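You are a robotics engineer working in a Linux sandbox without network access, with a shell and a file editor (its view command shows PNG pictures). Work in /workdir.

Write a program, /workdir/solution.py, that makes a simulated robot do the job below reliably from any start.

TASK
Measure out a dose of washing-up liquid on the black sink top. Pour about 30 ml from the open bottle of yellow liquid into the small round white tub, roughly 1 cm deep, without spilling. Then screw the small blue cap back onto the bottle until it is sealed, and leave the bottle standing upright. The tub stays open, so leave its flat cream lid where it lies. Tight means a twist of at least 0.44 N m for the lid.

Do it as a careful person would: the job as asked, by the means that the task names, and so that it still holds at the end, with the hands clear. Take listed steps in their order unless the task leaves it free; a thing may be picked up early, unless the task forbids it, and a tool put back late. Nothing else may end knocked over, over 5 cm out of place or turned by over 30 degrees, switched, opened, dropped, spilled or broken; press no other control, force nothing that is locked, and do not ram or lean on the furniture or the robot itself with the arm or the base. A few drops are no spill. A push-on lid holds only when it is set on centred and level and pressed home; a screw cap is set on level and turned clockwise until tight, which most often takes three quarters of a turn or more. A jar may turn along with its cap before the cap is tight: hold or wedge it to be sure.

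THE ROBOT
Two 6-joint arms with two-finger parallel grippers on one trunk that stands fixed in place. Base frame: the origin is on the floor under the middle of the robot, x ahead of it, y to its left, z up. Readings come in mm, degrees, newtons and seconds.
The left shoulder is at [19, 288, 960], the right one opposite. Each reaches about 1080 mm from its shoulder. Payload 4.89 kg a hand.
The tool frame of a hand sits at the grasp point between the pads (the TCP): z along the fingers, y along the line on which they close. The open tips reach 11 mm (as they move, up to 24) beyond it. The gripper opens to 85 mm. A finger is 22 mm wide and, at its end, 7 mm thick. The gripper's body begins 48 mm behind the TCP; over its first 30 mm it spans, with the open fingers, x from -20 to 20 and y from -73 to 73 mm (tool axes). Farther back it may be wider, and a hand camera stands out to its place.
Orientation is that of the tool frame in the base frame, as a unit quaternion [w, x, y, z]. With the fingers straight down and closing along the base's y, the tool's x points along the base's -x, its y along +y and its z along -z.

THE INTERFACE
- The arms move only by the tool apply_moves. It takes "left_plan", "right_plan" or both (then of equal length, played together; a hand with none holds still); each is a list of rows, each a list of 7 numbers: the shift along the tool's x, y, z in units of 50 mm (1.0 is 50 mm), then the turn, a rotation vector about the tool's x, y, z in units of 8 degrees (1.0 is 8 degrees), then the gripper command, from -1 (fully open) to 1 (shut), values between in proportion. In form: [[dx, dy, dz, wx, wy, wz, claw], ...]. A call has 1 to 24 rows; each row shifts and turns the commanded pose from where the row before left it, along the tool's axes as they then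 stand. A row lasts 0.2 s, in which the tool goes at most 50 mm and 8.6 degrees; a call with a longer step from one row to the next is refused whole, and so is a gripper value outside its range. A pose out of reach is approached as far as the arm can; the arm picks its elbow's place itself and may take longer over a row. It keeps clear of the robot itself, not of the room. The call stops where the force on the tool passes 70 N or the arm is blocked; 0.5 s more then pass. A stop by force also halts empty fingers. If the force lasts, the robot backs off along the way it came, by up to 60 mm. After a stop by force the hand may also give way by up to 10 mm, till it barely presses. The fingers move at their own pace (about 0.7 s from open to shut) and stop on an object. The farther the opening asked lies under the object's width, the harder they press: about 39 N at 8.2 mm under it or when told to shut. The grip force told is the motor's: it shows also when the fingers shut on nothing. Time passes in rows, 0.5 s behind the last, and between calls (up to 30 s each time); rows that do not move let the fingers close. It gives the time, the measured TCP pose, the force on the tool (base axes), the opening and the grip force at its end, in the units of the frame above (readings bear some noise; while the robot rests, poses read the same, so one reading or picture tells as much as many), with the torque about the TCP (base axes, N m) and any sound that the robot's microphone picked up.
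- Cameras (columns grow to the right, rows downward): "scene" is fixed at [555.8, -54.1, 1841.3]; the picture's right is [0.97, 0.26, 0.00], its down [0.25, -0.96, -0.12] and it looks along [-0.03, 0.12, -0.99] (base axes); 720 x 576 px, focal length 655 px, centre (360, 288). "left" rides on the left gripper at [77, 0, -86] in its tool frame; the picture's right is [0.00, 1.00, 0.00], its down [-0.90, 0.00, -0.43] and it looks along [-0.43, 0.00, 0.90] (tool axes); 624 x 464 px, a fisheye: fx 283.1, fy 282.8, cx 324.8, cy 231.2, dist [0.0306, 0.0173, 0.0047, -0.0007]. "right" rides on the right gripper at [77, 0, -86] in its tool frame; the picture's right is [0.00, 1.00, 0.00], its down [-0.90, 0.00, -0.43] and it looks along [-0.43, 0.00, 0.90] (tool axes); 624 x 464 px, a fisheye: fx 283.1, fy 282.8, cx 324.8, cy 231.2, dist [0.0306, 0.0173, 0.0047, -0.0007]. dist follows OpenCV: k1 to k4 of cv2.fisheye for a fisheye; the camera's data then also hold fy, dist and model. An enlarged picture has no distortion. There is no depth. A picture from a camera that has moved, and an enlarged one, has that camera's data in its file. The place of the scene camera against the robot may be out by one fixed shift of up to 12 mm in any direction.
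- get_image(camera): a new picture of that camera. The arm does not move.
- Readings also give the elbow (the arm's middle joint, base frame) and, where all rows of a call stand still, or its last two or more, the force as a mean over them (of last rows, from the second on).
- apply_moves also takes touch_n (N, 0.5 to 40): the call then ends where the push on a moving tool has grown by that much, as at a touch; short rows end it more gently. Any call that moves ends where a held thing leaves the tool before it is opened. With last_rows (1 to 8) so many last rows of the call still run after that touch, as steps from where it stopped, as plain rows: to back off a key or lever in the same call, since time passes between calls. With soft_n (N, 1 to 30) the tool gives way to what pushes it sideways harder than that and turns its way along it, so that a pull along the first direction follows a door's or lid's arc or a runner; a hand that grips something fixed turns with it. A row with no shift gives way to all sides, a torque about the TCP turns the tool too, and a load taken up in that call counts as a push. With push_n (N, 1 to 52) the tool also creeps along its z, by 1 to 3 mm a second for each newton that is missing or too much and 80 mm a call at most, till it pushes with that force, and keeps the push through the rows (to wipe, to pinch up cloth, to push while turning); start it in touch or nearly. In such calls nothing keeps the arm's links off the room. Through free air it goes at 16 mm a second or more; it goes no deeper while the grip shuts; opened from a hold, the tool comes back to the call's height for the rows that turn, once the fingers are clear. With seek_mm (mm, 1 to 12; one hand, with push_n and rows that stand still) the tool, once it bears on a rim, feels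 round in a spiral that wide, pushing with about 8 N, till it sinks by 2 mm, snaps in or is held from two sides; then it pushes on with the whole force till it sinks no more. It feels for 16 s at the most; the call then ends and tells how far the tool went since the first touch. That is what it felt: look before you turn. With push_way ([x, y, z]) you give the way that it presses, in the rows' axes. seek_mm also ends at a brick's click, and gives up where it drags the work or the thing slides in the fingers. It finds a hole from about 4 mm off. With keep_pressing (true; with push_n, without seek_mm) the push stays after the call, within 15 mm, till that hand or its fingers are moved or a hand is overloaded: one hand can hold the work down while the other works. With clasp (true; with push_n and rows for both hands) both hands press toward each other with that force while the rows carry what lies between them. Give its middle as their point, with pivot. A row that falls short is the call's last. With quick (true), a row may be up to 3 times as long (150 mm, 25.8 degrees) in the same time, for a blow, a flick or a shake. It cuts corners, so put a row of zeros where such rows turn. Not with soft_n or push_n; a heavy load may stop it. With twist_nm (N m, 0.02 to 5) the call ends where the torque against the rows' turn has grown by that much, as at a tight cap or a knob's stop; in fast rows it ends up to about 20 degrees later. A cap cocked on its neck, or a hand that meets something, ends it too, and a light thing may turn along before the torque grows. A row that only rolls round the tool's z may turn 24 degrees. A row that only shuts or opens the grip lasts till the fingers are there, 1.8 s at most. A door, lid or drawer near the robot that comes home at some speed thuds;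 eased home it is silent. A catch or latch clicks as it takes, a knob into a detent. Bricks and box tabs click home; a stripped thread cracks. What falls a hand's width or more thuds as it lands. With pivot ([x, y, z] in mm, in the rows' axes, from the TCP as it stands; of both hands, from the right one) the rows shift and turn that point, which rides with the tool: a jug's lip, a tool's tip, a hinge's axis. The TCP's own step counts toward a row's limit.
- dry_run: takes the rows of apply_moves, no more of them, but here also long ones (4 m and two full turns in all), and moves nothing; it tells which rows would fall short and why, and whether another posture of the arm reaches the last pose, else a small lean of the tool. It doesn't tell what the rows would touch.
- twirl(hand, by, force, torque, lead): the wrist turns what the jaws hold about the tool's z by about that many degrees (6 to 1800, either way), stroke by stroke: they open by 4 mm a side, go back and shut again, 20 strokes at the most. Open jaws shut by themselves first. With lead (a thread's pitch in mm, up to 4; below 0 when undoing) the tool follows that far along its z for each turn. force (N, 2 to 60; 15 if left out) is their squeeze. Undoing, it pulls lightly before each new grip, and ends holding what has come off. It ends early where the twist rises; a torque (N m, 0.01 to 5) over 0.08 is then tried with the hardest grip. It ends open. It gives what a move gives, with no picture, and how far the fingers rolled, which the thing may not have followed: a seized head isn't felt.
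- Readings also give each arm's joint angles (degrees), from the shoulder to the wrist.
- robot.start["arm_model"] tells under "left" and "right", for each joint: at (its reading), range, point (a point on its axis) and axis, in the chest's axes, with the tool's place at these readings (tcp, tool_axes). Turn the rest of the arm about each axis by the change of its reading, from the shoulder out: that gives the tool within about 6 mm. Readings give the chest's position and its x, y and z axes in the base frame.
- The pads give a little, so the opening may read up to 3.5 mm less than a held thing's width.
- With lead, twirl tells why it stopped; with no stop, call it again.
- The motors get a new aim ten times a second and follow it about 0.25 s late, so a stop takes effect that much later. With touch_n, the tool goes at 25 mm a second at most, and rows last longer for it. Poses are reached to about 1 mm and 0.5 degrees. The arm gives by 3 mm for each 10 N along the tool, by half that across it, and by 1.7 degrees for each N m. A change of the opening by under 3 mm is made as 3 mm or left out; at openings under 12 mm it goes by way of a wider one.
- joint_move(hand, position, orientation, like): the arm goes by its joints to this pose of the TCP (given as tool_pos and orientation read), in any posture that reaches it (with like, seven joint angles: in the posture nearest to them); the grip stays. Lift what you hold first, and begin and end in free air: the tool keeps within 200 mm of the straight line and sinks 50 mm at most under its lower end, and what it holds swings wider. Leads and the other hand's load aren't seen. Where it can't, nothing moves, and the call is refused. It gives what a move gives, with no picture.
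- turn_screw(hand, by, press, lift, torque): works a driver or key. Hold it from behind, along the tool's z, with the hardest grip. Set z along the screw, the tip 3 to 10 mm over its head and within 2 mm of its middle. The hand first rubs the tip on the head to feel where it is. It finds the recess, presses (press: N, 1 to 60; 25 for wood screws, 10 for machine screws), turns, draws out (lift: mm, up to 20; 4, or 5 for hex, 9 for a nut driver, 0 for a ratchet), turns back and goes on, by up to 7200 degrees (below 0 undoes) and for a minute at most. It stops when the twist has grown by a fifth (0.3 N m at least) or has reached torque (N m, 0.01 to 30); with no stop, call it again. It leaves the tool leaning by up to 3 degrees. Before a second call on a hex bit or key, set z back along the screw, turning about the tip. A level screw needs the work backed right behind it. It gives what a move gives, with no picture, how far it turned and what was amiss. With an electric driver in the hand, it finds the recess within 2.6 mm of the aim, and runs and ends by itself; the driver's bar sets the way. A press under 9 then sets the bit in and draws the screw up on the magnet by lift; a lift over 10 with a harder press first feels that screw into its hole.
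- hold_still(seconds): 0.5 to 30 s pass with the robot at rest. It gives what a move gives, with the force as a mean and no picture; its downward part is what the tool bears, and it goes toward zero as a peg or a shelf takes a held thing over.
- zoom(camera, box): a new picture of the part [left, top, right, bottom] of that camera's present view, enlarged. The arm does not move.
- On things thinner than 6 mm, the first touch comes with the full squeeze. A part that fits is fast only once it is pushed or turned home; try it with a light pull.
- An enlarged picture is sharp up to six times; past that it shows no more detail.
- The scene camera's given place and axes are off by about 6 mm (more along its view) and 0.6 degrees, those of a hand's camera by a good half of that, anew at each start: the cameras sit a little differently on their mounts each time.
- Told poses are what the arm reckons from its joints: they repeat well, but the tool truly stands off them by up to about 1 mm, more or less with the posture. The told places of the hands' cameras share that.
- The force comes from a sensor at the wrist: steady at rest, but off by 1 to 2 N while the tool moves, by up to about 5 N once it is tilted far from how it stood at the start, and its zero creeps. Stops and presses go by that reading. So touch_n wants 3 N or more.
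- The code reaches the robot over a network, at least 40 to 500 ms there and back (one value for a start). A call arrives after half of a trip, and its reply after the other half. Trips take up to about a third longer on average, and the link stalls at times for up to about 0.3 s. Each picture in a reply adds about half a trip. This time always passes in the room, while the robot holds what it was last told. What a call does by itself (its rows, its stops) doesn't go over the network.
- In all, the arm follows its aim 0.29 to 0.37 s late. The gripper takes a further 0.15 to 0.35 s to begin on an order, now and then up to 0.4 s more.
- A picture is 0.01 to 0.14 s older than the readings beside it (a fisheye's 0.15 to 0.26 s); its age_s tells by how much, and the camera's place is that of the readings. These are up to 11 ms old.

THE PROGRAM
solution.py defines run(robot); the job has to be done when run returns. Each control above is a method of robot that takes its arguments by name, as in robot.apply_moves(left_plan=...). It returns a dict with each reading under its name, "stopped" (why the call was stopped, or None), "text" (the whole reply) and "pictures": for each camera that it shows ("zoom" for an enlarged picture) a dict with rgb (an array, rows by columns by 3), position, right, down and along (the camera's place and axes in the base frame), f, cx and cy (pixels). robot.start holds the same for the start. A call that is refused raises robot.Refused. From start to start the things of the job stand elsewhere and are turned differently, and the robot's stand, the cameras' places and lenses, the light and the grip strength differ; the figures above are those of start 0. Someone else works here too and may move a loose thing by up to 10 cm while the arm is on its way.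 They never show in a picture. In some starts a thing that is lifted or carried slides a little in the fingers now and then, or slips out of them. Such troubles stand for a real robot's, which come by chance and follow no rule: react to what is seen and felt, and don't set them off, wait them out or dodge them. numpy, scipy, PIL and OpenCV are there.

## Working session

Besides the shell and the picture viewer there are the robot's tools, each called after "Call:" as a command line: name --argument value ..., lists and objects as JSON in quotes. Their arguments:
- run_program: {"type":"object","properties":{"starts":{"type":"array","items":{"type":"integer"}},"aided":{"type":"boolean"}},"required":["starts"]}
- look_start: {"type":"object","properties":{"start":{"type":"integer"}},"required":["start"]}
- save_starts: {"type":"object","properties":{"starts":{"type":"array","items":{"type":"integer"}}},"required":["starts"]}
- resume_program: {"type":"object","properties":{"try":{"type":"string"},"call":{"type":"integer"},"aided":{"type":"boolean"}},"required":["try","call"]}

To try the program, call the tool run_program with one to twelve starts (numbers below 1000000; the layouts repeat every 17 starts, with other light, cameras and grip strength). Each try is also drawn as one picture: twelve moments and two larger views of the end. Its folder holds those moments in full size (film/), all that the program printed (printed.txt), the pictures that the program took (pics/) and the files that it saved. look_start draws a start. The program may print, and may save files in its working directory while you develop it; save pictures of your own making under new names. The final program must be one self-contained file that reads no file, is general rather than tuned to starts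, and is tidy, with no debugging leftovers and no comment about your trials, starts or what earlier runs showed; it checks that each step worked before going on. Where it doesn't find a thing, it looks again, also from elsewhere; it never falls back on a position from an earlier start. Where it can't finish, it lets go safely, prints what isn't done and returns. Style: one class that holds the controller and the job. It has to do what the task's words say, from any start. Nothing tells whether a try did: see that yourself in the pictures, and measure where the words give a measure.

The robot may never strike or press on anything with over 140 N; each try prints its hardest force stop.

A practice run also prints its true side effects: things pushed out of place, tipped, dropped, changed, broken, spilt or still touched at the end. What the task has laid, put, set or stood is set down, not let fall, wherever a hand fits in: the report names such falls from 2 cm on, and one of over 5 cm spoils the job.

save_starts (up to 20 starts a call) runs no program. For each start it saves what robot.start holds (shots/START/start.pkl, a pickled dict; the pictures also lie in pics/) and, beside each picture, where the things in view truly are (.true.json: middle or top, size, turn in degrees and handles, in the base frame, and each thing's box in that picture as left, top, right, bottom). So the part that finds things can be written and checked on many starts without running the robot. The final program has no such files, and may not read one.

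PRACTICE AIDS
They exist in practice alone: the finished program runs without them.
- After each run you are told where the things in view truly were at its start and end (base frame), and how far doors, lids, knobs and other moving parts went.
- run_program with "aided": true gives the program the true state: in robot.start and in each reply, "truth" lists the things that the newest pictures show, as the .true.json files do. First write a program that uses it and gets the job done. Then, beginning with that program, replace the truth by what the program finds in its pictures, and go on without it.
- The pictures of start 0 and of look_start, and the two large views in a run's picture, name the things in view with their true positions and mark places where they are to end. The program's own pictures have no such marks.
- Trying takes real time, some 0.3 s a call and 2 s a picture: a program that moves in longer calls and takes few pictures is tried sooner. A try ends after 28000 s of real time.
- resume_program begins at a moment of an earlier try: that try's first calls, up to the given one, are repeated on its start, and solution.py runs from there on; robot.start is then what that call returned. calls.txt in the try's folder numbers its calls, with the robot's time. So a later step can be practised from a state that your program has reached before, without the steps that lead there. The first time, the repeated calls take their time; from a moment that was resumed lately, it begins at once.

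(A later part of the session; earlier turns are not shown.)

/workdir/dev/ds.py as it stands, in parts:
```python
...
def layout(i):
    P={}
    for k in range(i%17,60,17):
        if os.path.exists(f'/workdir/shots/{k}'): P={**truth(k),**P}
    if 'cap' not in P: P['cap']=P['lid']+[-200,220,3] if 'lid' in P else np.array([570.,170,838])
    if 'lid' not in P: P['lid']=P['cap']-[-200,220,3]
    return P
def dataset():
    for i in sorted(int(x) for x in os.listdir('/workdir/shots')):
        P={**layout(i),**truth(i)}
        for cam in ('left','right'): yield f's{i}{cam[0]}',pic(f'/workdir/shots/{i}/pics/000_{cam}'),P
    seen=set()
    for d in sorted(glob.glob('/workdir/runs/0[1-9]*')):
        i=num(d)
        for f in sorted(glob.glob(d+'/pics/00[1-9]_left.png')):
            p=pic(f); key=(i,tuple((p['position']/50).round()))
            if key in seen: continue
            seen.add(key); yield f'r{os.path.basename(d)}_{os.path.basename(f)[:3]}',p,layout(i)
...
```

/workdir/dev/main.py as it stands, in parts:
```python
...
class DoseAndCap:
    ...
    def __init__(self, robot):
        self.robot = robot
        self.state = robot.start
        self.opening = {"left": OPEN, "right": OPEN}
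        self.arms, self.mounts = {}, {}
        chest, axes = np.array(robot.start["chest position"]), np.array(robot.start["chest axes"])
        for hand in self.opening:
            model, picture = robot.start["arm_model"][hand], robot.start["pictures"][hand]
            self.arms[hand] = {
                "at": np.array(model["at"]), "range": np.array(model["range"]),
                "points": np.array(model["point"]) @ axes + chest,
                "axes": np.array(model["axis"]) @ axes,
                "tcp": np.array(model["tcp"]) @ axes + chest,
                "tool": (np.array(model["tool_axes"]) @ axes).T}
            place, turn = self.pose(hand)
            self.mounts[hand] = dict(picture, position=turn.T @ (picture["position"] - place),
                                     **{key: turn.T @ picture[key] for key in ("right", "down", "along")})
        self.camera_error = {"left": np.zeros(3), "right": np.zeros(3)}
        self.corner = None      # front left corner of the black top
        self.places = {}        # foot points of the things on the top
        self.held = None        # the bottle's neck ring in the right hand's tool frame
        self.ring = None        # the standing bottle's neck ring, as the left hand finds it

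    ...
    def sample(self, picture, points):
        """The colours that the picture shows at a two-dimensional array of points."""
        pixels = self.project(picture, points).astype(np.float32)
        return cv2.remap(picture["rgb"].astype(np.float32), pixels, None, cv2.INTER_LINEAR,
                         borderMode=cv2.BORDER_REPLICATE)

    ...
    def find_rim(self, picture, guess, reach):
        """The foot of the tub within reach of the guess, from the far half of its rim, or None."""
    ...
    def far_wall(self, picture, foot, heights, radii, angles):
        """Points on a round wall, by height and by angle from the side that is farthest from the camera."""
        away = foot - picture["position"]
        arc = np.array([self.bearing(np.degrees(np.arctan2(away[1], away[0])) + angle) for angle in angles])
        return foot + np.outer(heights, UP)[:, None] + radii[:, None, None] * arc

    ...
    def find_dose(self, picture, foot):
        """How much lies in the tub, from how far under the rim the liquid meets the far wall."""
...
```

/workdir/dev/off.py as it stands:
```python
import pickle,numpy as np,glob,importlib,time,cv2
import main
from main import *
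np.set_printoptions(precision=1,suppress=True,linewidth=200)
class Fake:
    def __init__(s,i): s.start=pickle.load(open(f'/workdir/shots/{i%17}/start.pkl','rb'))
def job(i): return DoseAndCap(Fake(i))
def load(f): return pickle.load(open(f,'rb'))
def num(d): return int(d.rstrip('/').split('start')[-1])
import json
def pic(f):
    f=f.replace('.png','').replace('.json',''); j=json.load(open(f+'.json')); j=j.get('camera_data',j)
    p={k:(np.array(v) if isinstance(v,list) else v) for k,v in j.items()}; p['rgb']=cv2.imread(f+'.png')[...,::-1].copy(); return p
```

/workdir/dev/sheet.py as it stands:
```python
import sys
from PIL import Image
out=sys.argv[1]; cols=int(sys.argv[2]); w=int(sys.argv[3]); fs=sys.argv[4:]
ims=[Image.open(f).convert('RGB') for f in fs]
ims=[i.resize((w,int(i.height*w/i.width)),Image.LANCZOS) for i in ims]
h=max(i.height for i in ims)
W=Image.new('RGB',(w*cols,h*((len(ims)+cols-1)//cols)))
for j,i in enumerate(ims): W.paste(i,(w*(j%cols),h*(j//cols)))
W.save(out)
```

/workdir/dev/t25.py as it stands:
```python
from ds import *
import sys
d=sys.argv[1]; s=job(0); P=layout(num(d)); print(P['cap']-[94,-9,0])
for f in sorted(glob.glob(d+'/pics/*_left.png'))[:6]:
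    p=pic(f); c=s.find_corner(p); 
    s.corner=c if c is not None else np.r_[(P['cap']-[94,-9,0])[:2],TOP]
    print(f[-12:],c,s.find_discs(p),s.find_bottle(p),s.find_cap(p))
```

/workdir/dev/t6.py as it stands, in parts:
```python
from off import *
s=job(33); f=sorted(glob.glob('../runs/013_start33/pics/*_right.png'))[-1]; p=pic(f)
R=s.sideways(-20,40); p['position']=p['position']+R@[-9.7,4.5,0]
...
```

```bash
cd /workdir/dev; d=../runs/035_start121; ls $d/pics | grep png | tr '\n' ' '; python t25.py $d; python sheet.py /tmp/a.png 3 420 $(ls $d/pics/*_zoom.png | tail -2) $(ls $d/pics/*_left.png | tail -4)
```

```text
021_zoom.png 022_zoom.png 025_zoom.png 028_zoom.png 031_zoom.png 034_zoom.png 036_zoom.png 040_zoom.png 042_zoom.png 044_zoom.png 047_zoom.png 049_zoom.png 057_left.png 060_left.png 064_left.png 067_left.png 071_left.png [476. 179. 838.]
057_left.png [476. 184. 830.] {'lid': array([776.9, -52.7, 830. ]), 'tub': array([ 518., -197.,  830.])} None [569.1 170.3 830. ]
060_left.png [482. 182. 830.] {'lid': array([778.1, -58. , 830. ]), 'tub': array([ 520., -202.,  830.])} None [571.  167.4 830. ]
064_left.png [474. 186. 830.] {'lid': array([775.9, -51.2, 830. ]), 'tub': array([ 518., -194.,  830.])} None [569.3 171.6 830. ]
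067_left.png [478. 182. 830.] {'lid': array([778.4, -53.3, 830. ]), 'tub': array([ 518., -198.,  830.])} None [571.7 169.4 830. ]
071_left.png [482. 180. 830.] {'lid': array([777.1, -59. , 830. ]), 'tub': array([ 520., -201.,  830.])} None [569.8 166.5 830. ]
```

View /tmp/a.png

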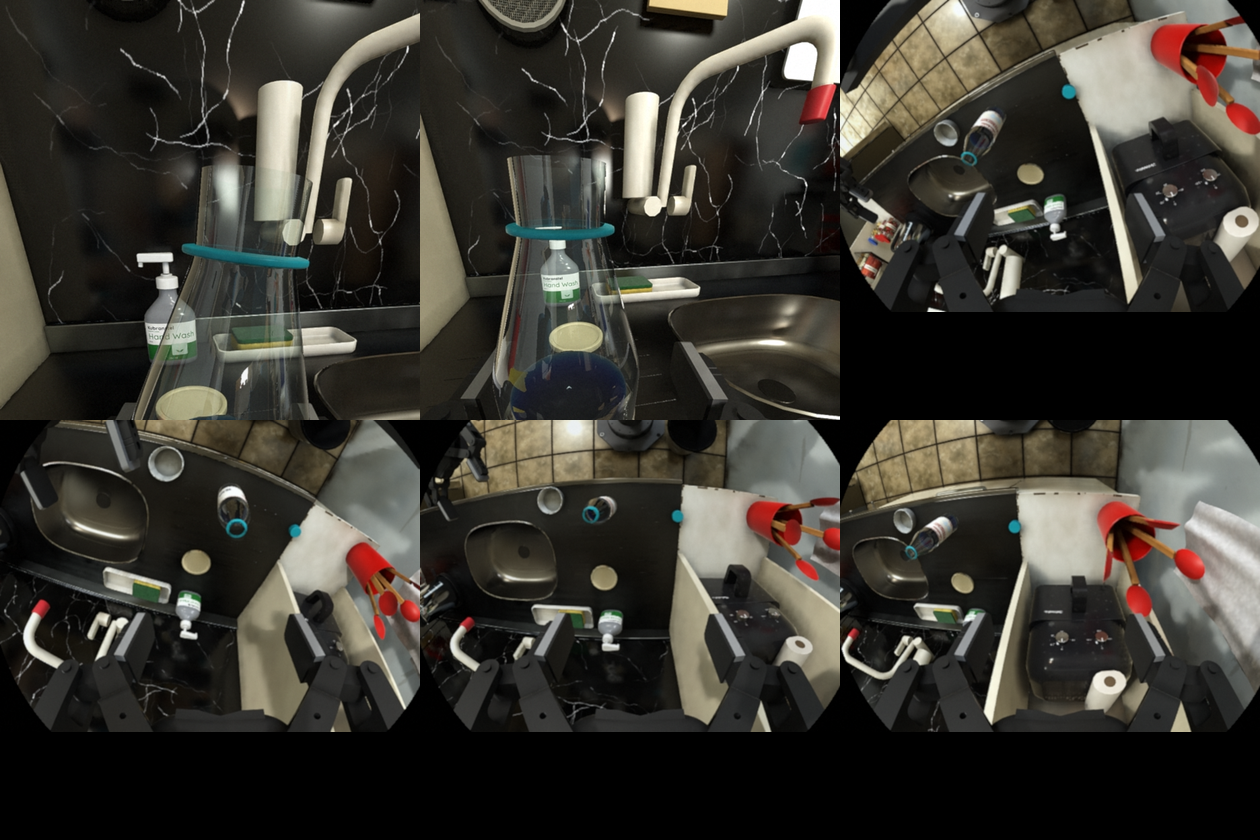

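```bash
cd /workdir/dev; cat > t34.py <<'E'
from ds import *
import sys
s=job(0); T=[]
for d in sys.argv[1:]:
    P=layout(num(d)); n,D,e=load(d+'/ck_dosed.pkl'); tub=D['places']['tub']
    for f in sorted(glob.glob(d+'/pics/*_right.png'))[3:]:
        p=pic(f); R=np.array([-0.9*p['down']-0.43*p['along'],p['right'],0.9*p['along']-0.43*p['down']]).T
        p['position']=p['position']+R@D['camera_error']['right']; foot=s.find_rim(p,tub,32)
        if foot is None: foot=tub
        H=np.arange(36,-4,-.2); im=s.sample(p,s.far_wall(p,foot,H,33+.15*H,np.arange(70,-50,-.5))).astype(np.uint8)[...,::-1].copy()
        cv2.putText(im,'%s %s %.1f'%(d[-3:],f[-13:-10],s.find_dose(p,foot)),(2,12),0,0.45,(0,0,255)); im[:,[40,140]]=255; T.append(im)
while len(T)%5: T.append(T[0]*0)
cv2.imwrite('/tmp/a.png',np.vstack([np.hstack(T[i:i+5]) for i in range(0,len(T),5)]))
E
python t34.py ../runs/034_start116 ../runs/034_start119 ../runs/031_start111
```

```text
(no output)
```

View /tmp/a.png

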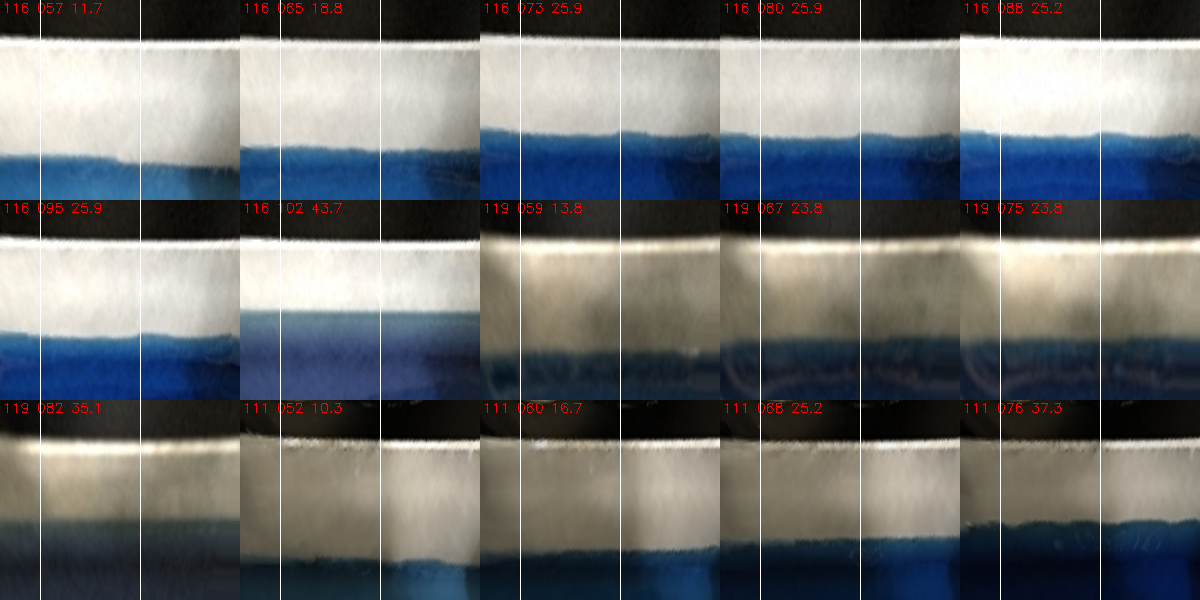

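```bash
cd /workdir/dev; cat -n main.py | sed -n 1,420p
```

```text
     1	"""Pour a dose of washing-up liquid into the tub, then screw the cap onto the bottle.
     2	
     3	The right hand holds the bottle from the side; the left hand looks about and works the cap.
     4	Lengths are in mm, angles in degrees and volumes in ml. A pose is (position, rotation matrix).
     5	"""
     6	from itertools import islice, product
     7	
     8	import cv2
     9	import numpy as np
    10	from scipy.optimize import brentq, least_squares
    11	from scipy.spatial.transform import Rotation
    12	
    13	UP = np.array([0.0, 0.0, 1.0])
    14	TOP = 830.0
    15	
    16	# Round things, as (place along the axis, radius).
    17	RING = [(-1.0, 15.7), (1.0, 15.7)]
    18	CAP = [(-8.0, 15.7), (6.5, 15.7), (7.5, 15.2), (8.0, 14.2)]
    19	BORE = [(0.0, 28.0), (130.0, 28.0), (140.0, 26.6), (152.0, 24.0), (189.0, 12.2), (208.0, 12.2)]
    20	RING_HEIGHT, BOTTLE_HEIGHT, TUB_HEIGHT, LID_HEIGHT = 191.0, 208.0, 27.0, 10.0
    21	# Sides of an outline, as angles from its upper side; the glossy top mirrors a thing along its lower side.
    22	ALL_ROUND, UPPER_SIDE = range(0, 360, 10), range(-80, 81, 5)
    23	# The loose things as upright cylinders (radius, height).
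    24	BULK = {"tub": [(39, TUB_HEIGHT)], "lid": [(43, LID_HEIGHT)], "cap": [(18, 32)],
    25	        "bottle": [(29, 165), (15, BOTTLE_HEIGHT)]}
    26	
    27	GRASP = np.array([86.0, 0.0, -6.0])     # the neck ring in the right hand's tool frame
    28	CARRY = 20.0                            # the bottle's foot over the top while it is carried
    29	TRANSIT = 1115.0                        # a height at which a hand passes over the bottle
    30	OPEN, CAP_OPENING = 85.0, 52.0
    31	TIP = 23.5                              # the finger tips beyond the TCP when they hold the cap
    32	MARGIN = 15.0
    33	ON_RIM, SEATED, TIGHT = 25.0, 16.0, 12.5    # the cap's middle over the neck ring
    34	PITCH, TORQUE = 3.0, 0.6                # the torque is in N m; the cap seals from 0.44 on
    35	DOSE, ENOUGH = 30.0, 26.5               # past ENOUGH, even the least portion would overshoot
    36	FLOW = 2.5                              # the most that a thin stream gives, in ml a second
    37	TUB_AREA = 3.55                         # ml for each mm of depth
    38	
    39	# The furniture as boxes with rounded upright edges (low corner, high corner, rounding),
    40	# measured from the front left corner of the black top.
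    41	FURNITURE = [
    42	    (210, 0, 0, 600, 600, 1200, 0),         # side panel and appliance niche
    43	    (515, -1500, 0, 600, 0, 1200, 0),       # back wall
    44	    (405, -1500, 0, 600, 0, 170, 0),        # soap and sponge tray
    45	    (370, -570, 0, 600, -360, 470, 0),      # body of the tap
    46	    (255, -570, 260, 600, -430, 400, 0),    # spout
    47	    (210, -1500, 720, 600, 0, 1200, 0),     # shelf
    48	    (74, 266, 0, 74, 266, 150, 58),         # utensil pot
    49	    (74, 266, 170, 74, 266, 268, 92),       # utensils
    50	]
    51	SINK = (201, -900, -200, 279, -499, 0, 110)
    52	# The hand as balls (x, y, z, radius) in its tool frame, without the fingers.
    53	HAND = [(0, 45, -63, 28), (0, -45, -63, 28), (0, 0, -105, 42), (78, 0, -96, 30),
    54	        (-30, 0, -95, 24), (0, 0, -170, 42), (0, 0, -242, 55)]
    55	# Poses of the left hand (place, yaw, lean) from which its camera overlooks the top.
    56	VIEWS = [((500, 20, 1235), 0, 20), ((510, 170, 1220), -25, 12), ((520, -70, 1230), 20, 15),
    57	         ((580, 60, 1300), 0, 0), ((480, 290, 1260), 0, 10)]
    58	# Attitudes of the left hand at the cap, the most convenient first.
    59	YAWS = (0, -30, 30, -60, 60, -90, 90, -120, 120, -150, 150, -180)
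    60	LEANS = (0, 15, -15, 30, -30, -50)
    61	LEFT_PARK, RIGHT_PARK = np.array([400.0, 300.0, 1230.0]), np.array([400.0, -250.0, 1200.0])
    62	RIGHT_READY = np.array([480.0, -200.0, 1150.0])
    63	
    64	
    65	class DoseAndCap:
    66	    """The controller of both arms and the job."""
    67	
    68	    def __init__(self, robot):
    69	        self.robot = robot
    70	        self.state = robot.start
    71	        self.opening = {"left": OPEN, "right": OPEN}
    72	        self.arms, self.mounts = {}, {}
    73	        chest, axes = np.array(robot.start["chest position"]), np.array(robot.start["chest axes"])
    74	        for hand in self.opening:
    75	            model, picture = robot.start["arm_model"][hand], robot.start["pictures"][hand]
    76	            self.arms[hand] = {
    77	                "at": np.array(model["at"]), "range": np.array(model["range"]),
    78	                "points": np.array(model["point"]) @ axes + chest,
    79	                "axes": np.array(model["axis"]) @ axes,
    80	                "tcp": np.array(model["tcp"]) @ axes + chest,
    81	                "tool": (np.array(model["tool_axes"]) @ axes).T}
    82	            place, turn = self.pose(hand)
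    83	            self.mounts[hand] = dict(picture, position=turn.T @ (picture["position"] - place),
    84	                                     **{key: turn.T @ picture[key] for key in ("right", "down", "along")})
    85	        self.camera_error = {"left": np.zeros(3), "right": np.zeros(3)}
    86	        self.corner = None      # front left corner of the black top
    87	        self.places = {}        # foot points of the things on the top
    88	        self.held = None        # the bottle's neck ring in the right hand's tool frame
    89	        self.ring = None        # the standing bottle's neck ring, as the left hand finds it
    90	
    91	    # ------------------------------------------------------------------ geometry
    92	
    93	    @staticmethod
    94	    def spin(axis, degrees):
    95	        return cv2.Rodrigues(np.asarray(axis, float) * np.radians(degrees))[0]
    96	
    97	    @staticmethod
    98	    def bearing(degrees):
    99	        return np.array([np.cos(np.radians(degrees)), np.sin(np.radians(degrees)), 0.0])
   100	
   101	    def downward(self, yaw=0.0, lean=0.0):
   102	        """Fingers down, facing yaw; a positive lean tips them forward and the camera low."""
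   103	        return self.spin(UP, yaw) @ self.spin([0, 1, 0], -lean) @ np.diag([-1.0, 1.0, -1.0])
   104	
   105	    def sideways(self, heading, roll=0.0):
   106	        """Fingers level along heading, camera on top, rolled to the right."""
   107	        return np.column_stack([UP, self.bearing(heading - 90), self.bearing(heading)]) @ self.spin(UP, roll)
   108	
   109	    def between(self, start, end, step, turn, long_way=False):
   110	        """Evenly spaced poses after start, up to and including end; the roll may go the long way round."""
   111	        change = Rotation.from_matrix(start[1].T @ end[1])
   112	        _, _, z, w = change.as_quat()
   113	        roll = 2.0 * np.degrees(np.arctan2(z, w) if w >= 0.0 else np.arctan2(-z, -w))
   114	        roll -= np.copysign(360.0, roll) * long_way
   115	        swing = (change * Rotation.from_rotvec(-roll * UP, degrees=True)).as_rotvec(degrees=True)
   116	        shift = end[0] - start[0]
   117	        count = int(np.ceil(max(np.linalg.norm(shift) / step, np.linalg.norm([*swing, roll]) / turn, 1)))
   118	        return [(start[0] + shift * part, start[1] @ self.spin(swing, part) @ self.spin(UP, roll * part))
   119	                for part in np.arange(1, count + 1) / count]
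   120	
   121	    @staticmethod
   122	    def level_grid(origin, xs, ys, height):
   123	        xs, ys = np.meshgrid(xs, ys, indexing="ij")
   124	        return origin + np.stack([xs, ys, np.full(xs.shape, height)], axis=-1)
   125	
   126	    @staticmethod
   127	    def round_body(origin, profile, axis=UP):
   128	        """Points on the circles of a round thing."""
   129	        across = np.cross(axis, [0.36, 0.8, 0.48])
   130	        across /= np.linalg.norm(across)
   131	        angles = np.linspace(0, 2 * np.pi, 72, endpoint=False)
   132	        circle = np.outer(np.cos(angles), across) + np.outer(np.sin(angles), np.cross(axis, across))
   133	        return np.vstack([origin + along * axis + radius * circle for along, radius in profile])
   134	
   135	    # ------------------------------------------------------------------ motion
   136	
   137	    def pose(self, hand):
   138	        w, x, y, z = self.state[hand + "_orientation"]
   139	        return np.array(self.state[hand + "_tool_pos"]), Rotation.from_quat([x, y, z, w]).as_matrix()
   140	
   141	    def plan(self, hand, poses):
   142	        """The rows that lead from the present pose through these."""
   143	        rows, (place, axes) = [], self.pose(hand)
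   144	        for next_place, next_axes in poses:
   145	            twist = Rotation.from_matrix(axes.T @ next_axes).as_rotvec(degrees=True)
   146	            rows.append(np.r_[axes.T @ (next_place - place) / 50.0, twist / 8.0, 1.0 - 2.0 * self.opening[hand] / OPEN])
   147	            place, axes = next_place, next_axes
   148	        return {hand + "_plan": np.array(rows).tolist()}
   149	
   150	    def reaches(self, hand, path):
   151	        return "fall short" not in self.robot.dry_run(**self.plan(hand, path[:24]))["text"]
   152	
   153	    def attempt(self, hand, path, step=35.0, turn=7.0, **options):
   154	        """Move through the poses and come to rest; gives the reason for a stop, if any."""
   155	        poses = [self.pose(hand)]
   156	        for pose in path:
   157	            poses += self.between(poses[-1], pose, step, turn)
   158	        poses = poses[1:] + poses[-1:]
   159	        for first in range(0, len(poses), 24):
   160	            self.state = self.robot.apply_moves(**self.plan(hand, poses[first:first + 24]), **options)
   161	            if self.state["stopped"]:
   162	                break
   163	        return self.state["stopped"]
   164	
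   165	    def wait(self, seconds):
   166	        self.state = self.robot.hold_still(seconds=seconds)
   167	
   168	    def move(self, hand, path, **options):
   169	        stopped = self.attempt(hand, path, **options)
   170	        if stopped:
   171	            raise RuntimeError(f"the {hand} hand was stopped: {stopped}")
   172	        if np.linalg.norm(self.pose(hand)[0] - path[-1][0]) > 8.0:
   173	            raise RuntimeError(f"the {hand} hand did not reach its place")
   174	
   175	    def grip(self, hand, opening):
   176	        """Drive the fingers to an opening; gives the width at which they end."""
   177	        self.opening[hand] = opening
   178	        self.attempt(hand, [self.pose(hand)])
   179	        return self.state[hand + "_grip_width"]
   180	
   181	    def shifted(self, hand, shift):
   182	        place, axes = self.pose(hand)
   183	        return place + shift, axes
   184	
   185	    # ------------------------------------------------------------------ clearance
   186	
   187	    def chain(self, hand, angles):
   188	        """The points and axes of the joints and the tool's pose at these joint angles."""
   189	        arm = self.arms[hand]
   190	        turn, shift, points, axes = np.eye(3), np.zeros(3), [], []
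   191	        for point, axis, angle in zip(arm["points"], arm["axes"], angles - arm["at"]):
   192	            points.append(turn @ point + shift)
   193	            axes.append(turn @ axis)
   194	            joint = self.spin(axis, angle)
   195	            shift, turn = shift + turn @ (point - joint @ point), turn @ joint
   196	        return np.array(points), np.array(axes), turn @ arm["tcp"] + shift, turn @ arm["tool"]
   197	
   198	    def posture(self, hand, pose, angles):
   199	        """Joint angles near the given ones that reach the pose, or None."""
   200	        low, high = self.arms[hand]["range"].T
   201	        for _ in range(12):
   202	            points, axes, place, turn = self.chain(hand, angles)
   203	            error = np.r_[pose[0] - place, 200.0 * cv2.Rodrigues(pose[1] @ turn.T)[0].ravel()]
   204	            if np.linalg.norm(error) < 1.0:
   205	                usable = np.all((angles >= low) & (angles <= high)) and 12.0 < abs(angles[5]) < 150.0
   206	                return angles if usable else None
   207	            jacobian = np.vstack([np.cross(axes, place - points).T, 200.0 * axes.T])
   208	            angles = angles + np.degrees(
   209	                jacobian.T @ np.linalg.solve(jacobian @ jacobian.T + 100.0 * np.eye(6), error))
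   210	        return None
   211	
   212	    def balls(self, hand, angles, opening):
   213	        """Balls that cover the arm; the last column marks those that must stay off the top."""
   214	        points, _, place, turn = self.chain(hand, angles)
   215	        tool = [(*ball, 1) for ball in HAND]
   216	        for side in (1, -1):
   217	            tool += [(0, side * (opening / 2 + 10), -25, 16, 0), (0, side * (opening / 2 + 2), 6, 11, 0)]
   218	        if hand == "right" and self.held is not None:
   219	            tool += [(*(self.held - [drop, 0, 0]), radius, 0)
   220	                     for drop, radius in ((0, 17), (55, 29), (110, 29), (160, 29))]
   221	        tool = np.array(tool, float)
   222	        tool[:, :3] = tool[:, :3] @ turn.T + place
   223	        links = [points[3] + (points[4] - points[3]) * part for part in np.linspace(0, 1, 6)]
   224	        links += [points[4] + (points[5] - points[4]) * part for part in (-0.2, 0.5, 1.0)]
   225	        return np.vstack([tool, [(*point, 48, 1) for point in links]])
   226	
   227	    def sweep(self, hand, path, opening):
   228	        """The balls of the arm at each step of a path, or None if it cannot follow it."""
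   229	        angles, pose, swept = np.array(self.state[hand + "_joint angles"]), self.pose(hand), []
   230	        for goal in path:
   231	            for pose in self.between(pose, goal, 50.0, 20.0):
   232	                angles = self.posture(hand, pose, angles)
   233	                if angles is None:
   234	                    return None
   235	                swept.append(self.balls(hand, angles, opening))
   236	        return np.array(swept)
   237	
   238	    def arm_now(self, hand):
   239	        return self.balls(hand, np.array(self.state[hand + "_joint angles"]), self.state[hand + "_grip_width"])
   240	
   241	    @staticmethod
   242	    def gap_between(balls, others):
   243	        apart = np.linalg.norm(balls[:, None, :3] - others[None, :, :3], axis=2)
   244	        return (apart - balls[:, None, 3] - others[None, :, 3]).min(initial=np.inf)
   245	
   246	    def boxes(self, fixed, things):
   247	        """Fixed boxes and the named loose things, in the base frame."""
   248	        boxes = [np.array(box) + [*self.corner, *self.corner, 0] for box in fixed]
   249	        boxes += [[*self.places[name], *(self.places[name] + height * UP), radius]
   250	                  for name in things if name in self.places for radius, height in BULK[name]]
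   251	        return np.array(boxes)
   252	
   253	    @staticmethod
   254	    def distances(points, boxes):
   255	        """From each point to the nearest box."""
   256	        outside = np.maximum(np.maximum(boxes[:, :3] - points[:, None], points[:, None] - boxes[:, 3:6]), 0.0)
   257	        level = np.maximum(np.hypot(outside[..., 0], outside[..., 1]) - boxes[:, 6], 0.0)
   258	        return np.hypot(level, outside[..., 2]).min(axis=1)
   259	
   260	    def clearance(self, hand, path, opening=None, things=("tub", "lid", "bottle")):
   261	        """The least gap along a path to the room, the things and the other arm."""
   262	        balls = self.sweep(hand, path, self.opening[hand] if opening is None else opening)
   263	        if balls is None:
   264	            return -np.inf
   265	        balls = np.vstack(balls)
   266	        gap = (balls[:, 2] - balls[:, 3] - TOP)[balls[:, 4] > 0].min()
   267	        if self.corner is not None:
   268	            gap = min(gap, (self.distances(balls[:, :3], self.boxes(FURNITURE, things)) - balls[:, 3]).min())
   269	        gap = min(gap, self.gap_between(balls, self.arm_now("left" if hand == "right" else "right")))
   270	        return gap if gap < 0.0 or self.reaches(hand, path) else -np.inf
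   271	
   272	    def footing(self, spots):
   273	        """How far the bottle's foot is, at these spots, from other things, the sink and the edge."""
   274	        spots = np.atleast_2d(spots)
   275	        gaps = self.distances(spots, self.boxes(FURNITURE + [SINK], ("tub", "lid", "cap")))
   276	        return np.minimum(gaps, spots[:, 0] - self.corner[0]) - 29.0
   277	
   278	    @staticmethod
   279	    def choose(options, gap_of):
   280	        """The first option with room to spare, else the roomiest that fits at all, else None."""
   281	        best, best_gap = None, 0.0
   282	        for option in options:
   283	            gap = gap_of(option)
   284	            if gap >= MARGIN:
   285	                return option
   286	            if gap > best_gap:
   287	                best, best_gap = option, gap
   288	        return best
   289	
   290	    # ------------------------------------------------------------------ pictures
   291	
   292	    @staticmethod
   293	    def project(picture, points):
   294	        offsets = np.asarray(points) - picture["position"]
   295	        x, y, z = (offsets @ picture[key] for key in ("right", "down", "along"))
   296	        if picture.get("model") == "fisheye":
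   297	            radius = np.hypot(x, y) + 1e-9
   298	            angle = np.arctan2(radius, z)
   299	            scale = angle * np.polyval([*picture["dist"][::-1], 1.0], angle ** 2) / radius
   300	        else:
   301	            scale = 1.0 / z
   302	        return np.stack([picture["cx"] + picture["f"] * x * scale,
   303	                         picture["cy"] + picture.get("fy", picture["f"]) * y * scale], axis=-1)
   304	
   305	    @staticmethod
   306	    def rays(picture, pixels):
   307	        flat = (np.asarray(pixels, float) - [picture["cx"], picture["cy"]]) / [
   308	            picture["f"], picture.get("fy", picture["f"])]
   309	        radius = np.linalg.norm(flat, axis=1) + 1e-9
   310	        angle = np.arctan(radius)
   311	        if picture.get("model") == "fisheye":
   312	            angles = np.linspace(0.0, 1.5, 600)
   313	            angle = np.interp(radius, angles * np.polyval([*picture["dist"][::-1], 1.0], angles ** 2), angles)
   314	        local = np.column_stack([flat * (np.sin(angle) / radius)[:, None], np.cos(angle)])
   315	        return local @ np.array([picture["right"], picture["down"], picture["along"]])
   316	
   317	    def corrected(self, hand, picture):
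   318	        return dict(picture, position=picture["position"] + self.pose(hand)[1] @ self.camera_error[hand])
   319	
   320	    def look(self, hand):
   321	        return self.corrected(hand, self.robot.get_image(camera=hand)["pictures"][hand])
   322	
   323	    def look_closely(self, hand, point, radius):
   324	        """An enlarged picture of what lies within radius of the point, or None if out of view."""
   325	        place, turn = self.pose(hand)
   326	        camera = self.mounts[hand]
   327	        point = turn.T @ (point - place) - self.camera_error[hand]
   328	        middle, size = self.project(camera, point), camera["rgb"].shape[1::-1]
   329	        if np.any(middle < 0) or np.any(middle > size):
   330	            return None
   331	        half = camera["f"] * radius / np.linalg.norm(point - camera["position"])
   332	        box = np.r_[np.maximum(middle - half, 0), np.minimum(middle + half, size)]
   333	        reply = self.robot.zoom(camera=hand, box=[int(value) for value in box])
   334	        return self.corrected(hand, reply["pictures"]["zoom"])
   335	
   336	    def sample(self, picture, points):
   337	        """The colours that the picture shows at a two-dimensional array of points."""
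   338	        pixels = self.project(picture, points).astype(np.float32)
   339	        return cv2.remap(picture["rgb"].astype(np.float32), pixels, None, cv2.INTER_LINEAR,
   340	                         borderMode=cv2.BORDER_REPLICATE)
   341	
   342	    @staticmethod
   343	    def channels(picture):
   344	        return cv2.split(cv2.GaussianBlur(picture["rgb"].astype(np.float32), (0, 0), 0.7))
   345	
   346	    def cap_coloured(self, picture):
   347	        red, green, blue = self.channels(picture)
   348	        return ((np.minimum(green, blue) - red > 0.33 * np.maximum(green, blue) + 5)
   349	                & (blue < 1.55 * green + 4) & (green < 1.3 * blue + 4))
   350	
   351	    def yellow(self, picture):
   352	        red, green, blue = self.channels(picture)
   353	        return ((np.minimum(red, green) - blue > 0.42 * np.maximum(red, green) + 6)
   354	                & (red < 1.5 * green) & (green < 1.3 * red))
   355	
   356	    def outlines(self, picture, mask, join=5):
   357	        """The rays round each patch of the mask, largest first."""
   358	        mask = cv2.morphologyEx(mask.astype(np.uint8), cv2.MORPH_CLOSE, np.ones((join, join), np.uint8))
   359	        hulls = [cv2.convexHull(contour) for contour in
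   360	                 cv2.findContours(mask, cv2.RETR_EXTERNAL, cv2.CHAIN_APPROX_SIMPLE)[0]]
   361	        hulls = sorted((hull for hull in hulls if cv2.contourArea(hull) > 40), key=cv2.contourArea, reverse=True)
   362	        return [self.rays(picture, hull[:, 0]) for hull in hulls[:6]]
   363	
   364	    @staticmethod
   365	    def fit(picture, outline, body, guess, sides=ALL_ROUND):
   366	        """Fit the points body(numbers) to these sides of an outline; gives the numbers and the misfit in mm."""
   367	        ahead = outline.mean(axis=0)
   368	        ahead /= np.linalg.norm(ahead)
   369	        across = np.cross(ahead, UP + 0.05 * picture["down"])
   370	        across /= np.linalg.norm(across)
   371	        angles = np.radians(sides)
   372	        ways = np.outer(np.sin(angles), across) + np.outer(np.cos(angles), np.cross(across, ahead))
   373	        seen = (outline @ ways.T / (outline @ ahead)[:, None]).max(axis=0) + 0.5 / picture["f"]
   374	
   375	        def gaps(numbers):
   376	            points = body(numbers) - picture["position"]
   377	            depths = points @ ahead
   378	            return ((points @ ways.T / depths[:, None]).max(axis=0) - seen) * depths.mean()
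   379	
   380	        result = least_squares(gaps, guess, loss="soft_l1", f_scale=0.4, max_nfev=40)
   381	        return result.x, np.abs(result.fun).mean()
   382	
   383	    def fit_standing(self, picture, outline, profile, height, sides=ALL_ROUND):
   384	        """Fit an upright round thing whose origin is at this height; gives origin and misfit."""
   385	        ray = outline.mean(axis=0)
   386	        reach = (height - picture["position"][2]) / ray[2]
   387	        if not 40.0 < reach < 1000.0:
   388	            return None, np.inf
   389	        guess = (picture["position"] + ray * reach)[:2]
   390	        spot, misfit = self.fit(picture, outline, lambda xy: self.round_body(np.r_[xy, height], profile), guess, sides)
   391	        return np.r_[spot, height], misfit
   392	
   393	    def fit_ring(self, picture, guess, axis=UP, tolerance=2.0):
   394	        """The middle of the neck ring near the guess, from its place and size in the picture, or None."""
   395	        if picture is None:
   396	            return None
   397	        fits = [self.fit(picture, outline, lambda place: self.round_body(place, RING, axis), guess)
   398	                for join in (3, 15) for outline in self.outlines(picture, self.cap_coloured(picture), join)]
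   399	        fits = [(misfit, place) for place, misfit in fits if misfit < tolerance and np.linalg.norm(place - guess) < 40]
   400	        return min(fits, key=lambda entry: entry[0])[1] if fits else None
   401	
   402	    # ------------------------------------------------------------------ finding things
   403	
   404	    def find_corner(self, picture):
   405	        """The corner where the black top meets the white top and the front edge, or None."""
   406	        xs, ys = np.arange(380.0, 660.0, 2.0), np.arange(-200.0, 340.0, 2.0)
   407	        light = np.log(self.sample(picture, self.level_grid(0.0, xs, ys, TOP)).mean(axis=2) + 8.0)
   408	        rise = np.clip(light[xs > 500, 6:] - light[xs > 500, :-6], 0.0, 1.5).mean(axis=0) * (ys[3:-3] > 100)
   409	        side = ys[3 + np.argmax(rise)]
   410	        across = np.median(light[:, (ys < side - 10) & (ys > side - 300)], axis=1)
   411	        lighter = np.flatnonzero((across > np.median(across[xs > 580]) + 0.6) & (xs < 580))
   412	        if rise.max() < 0.5 or len(lighter) == 0:
   413	            return None
   414	        return np.array([xs[lighter[-1]], side, TOP])
   415	
   416	    def on_top(self, place, reach=0.0):
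   417	        x, y, _ = place - self.corner
   418	        return 0.0 < x < 420.0 and -560.0 < y < reach
   419	
   420	    def find_bottle(self, picture):
```

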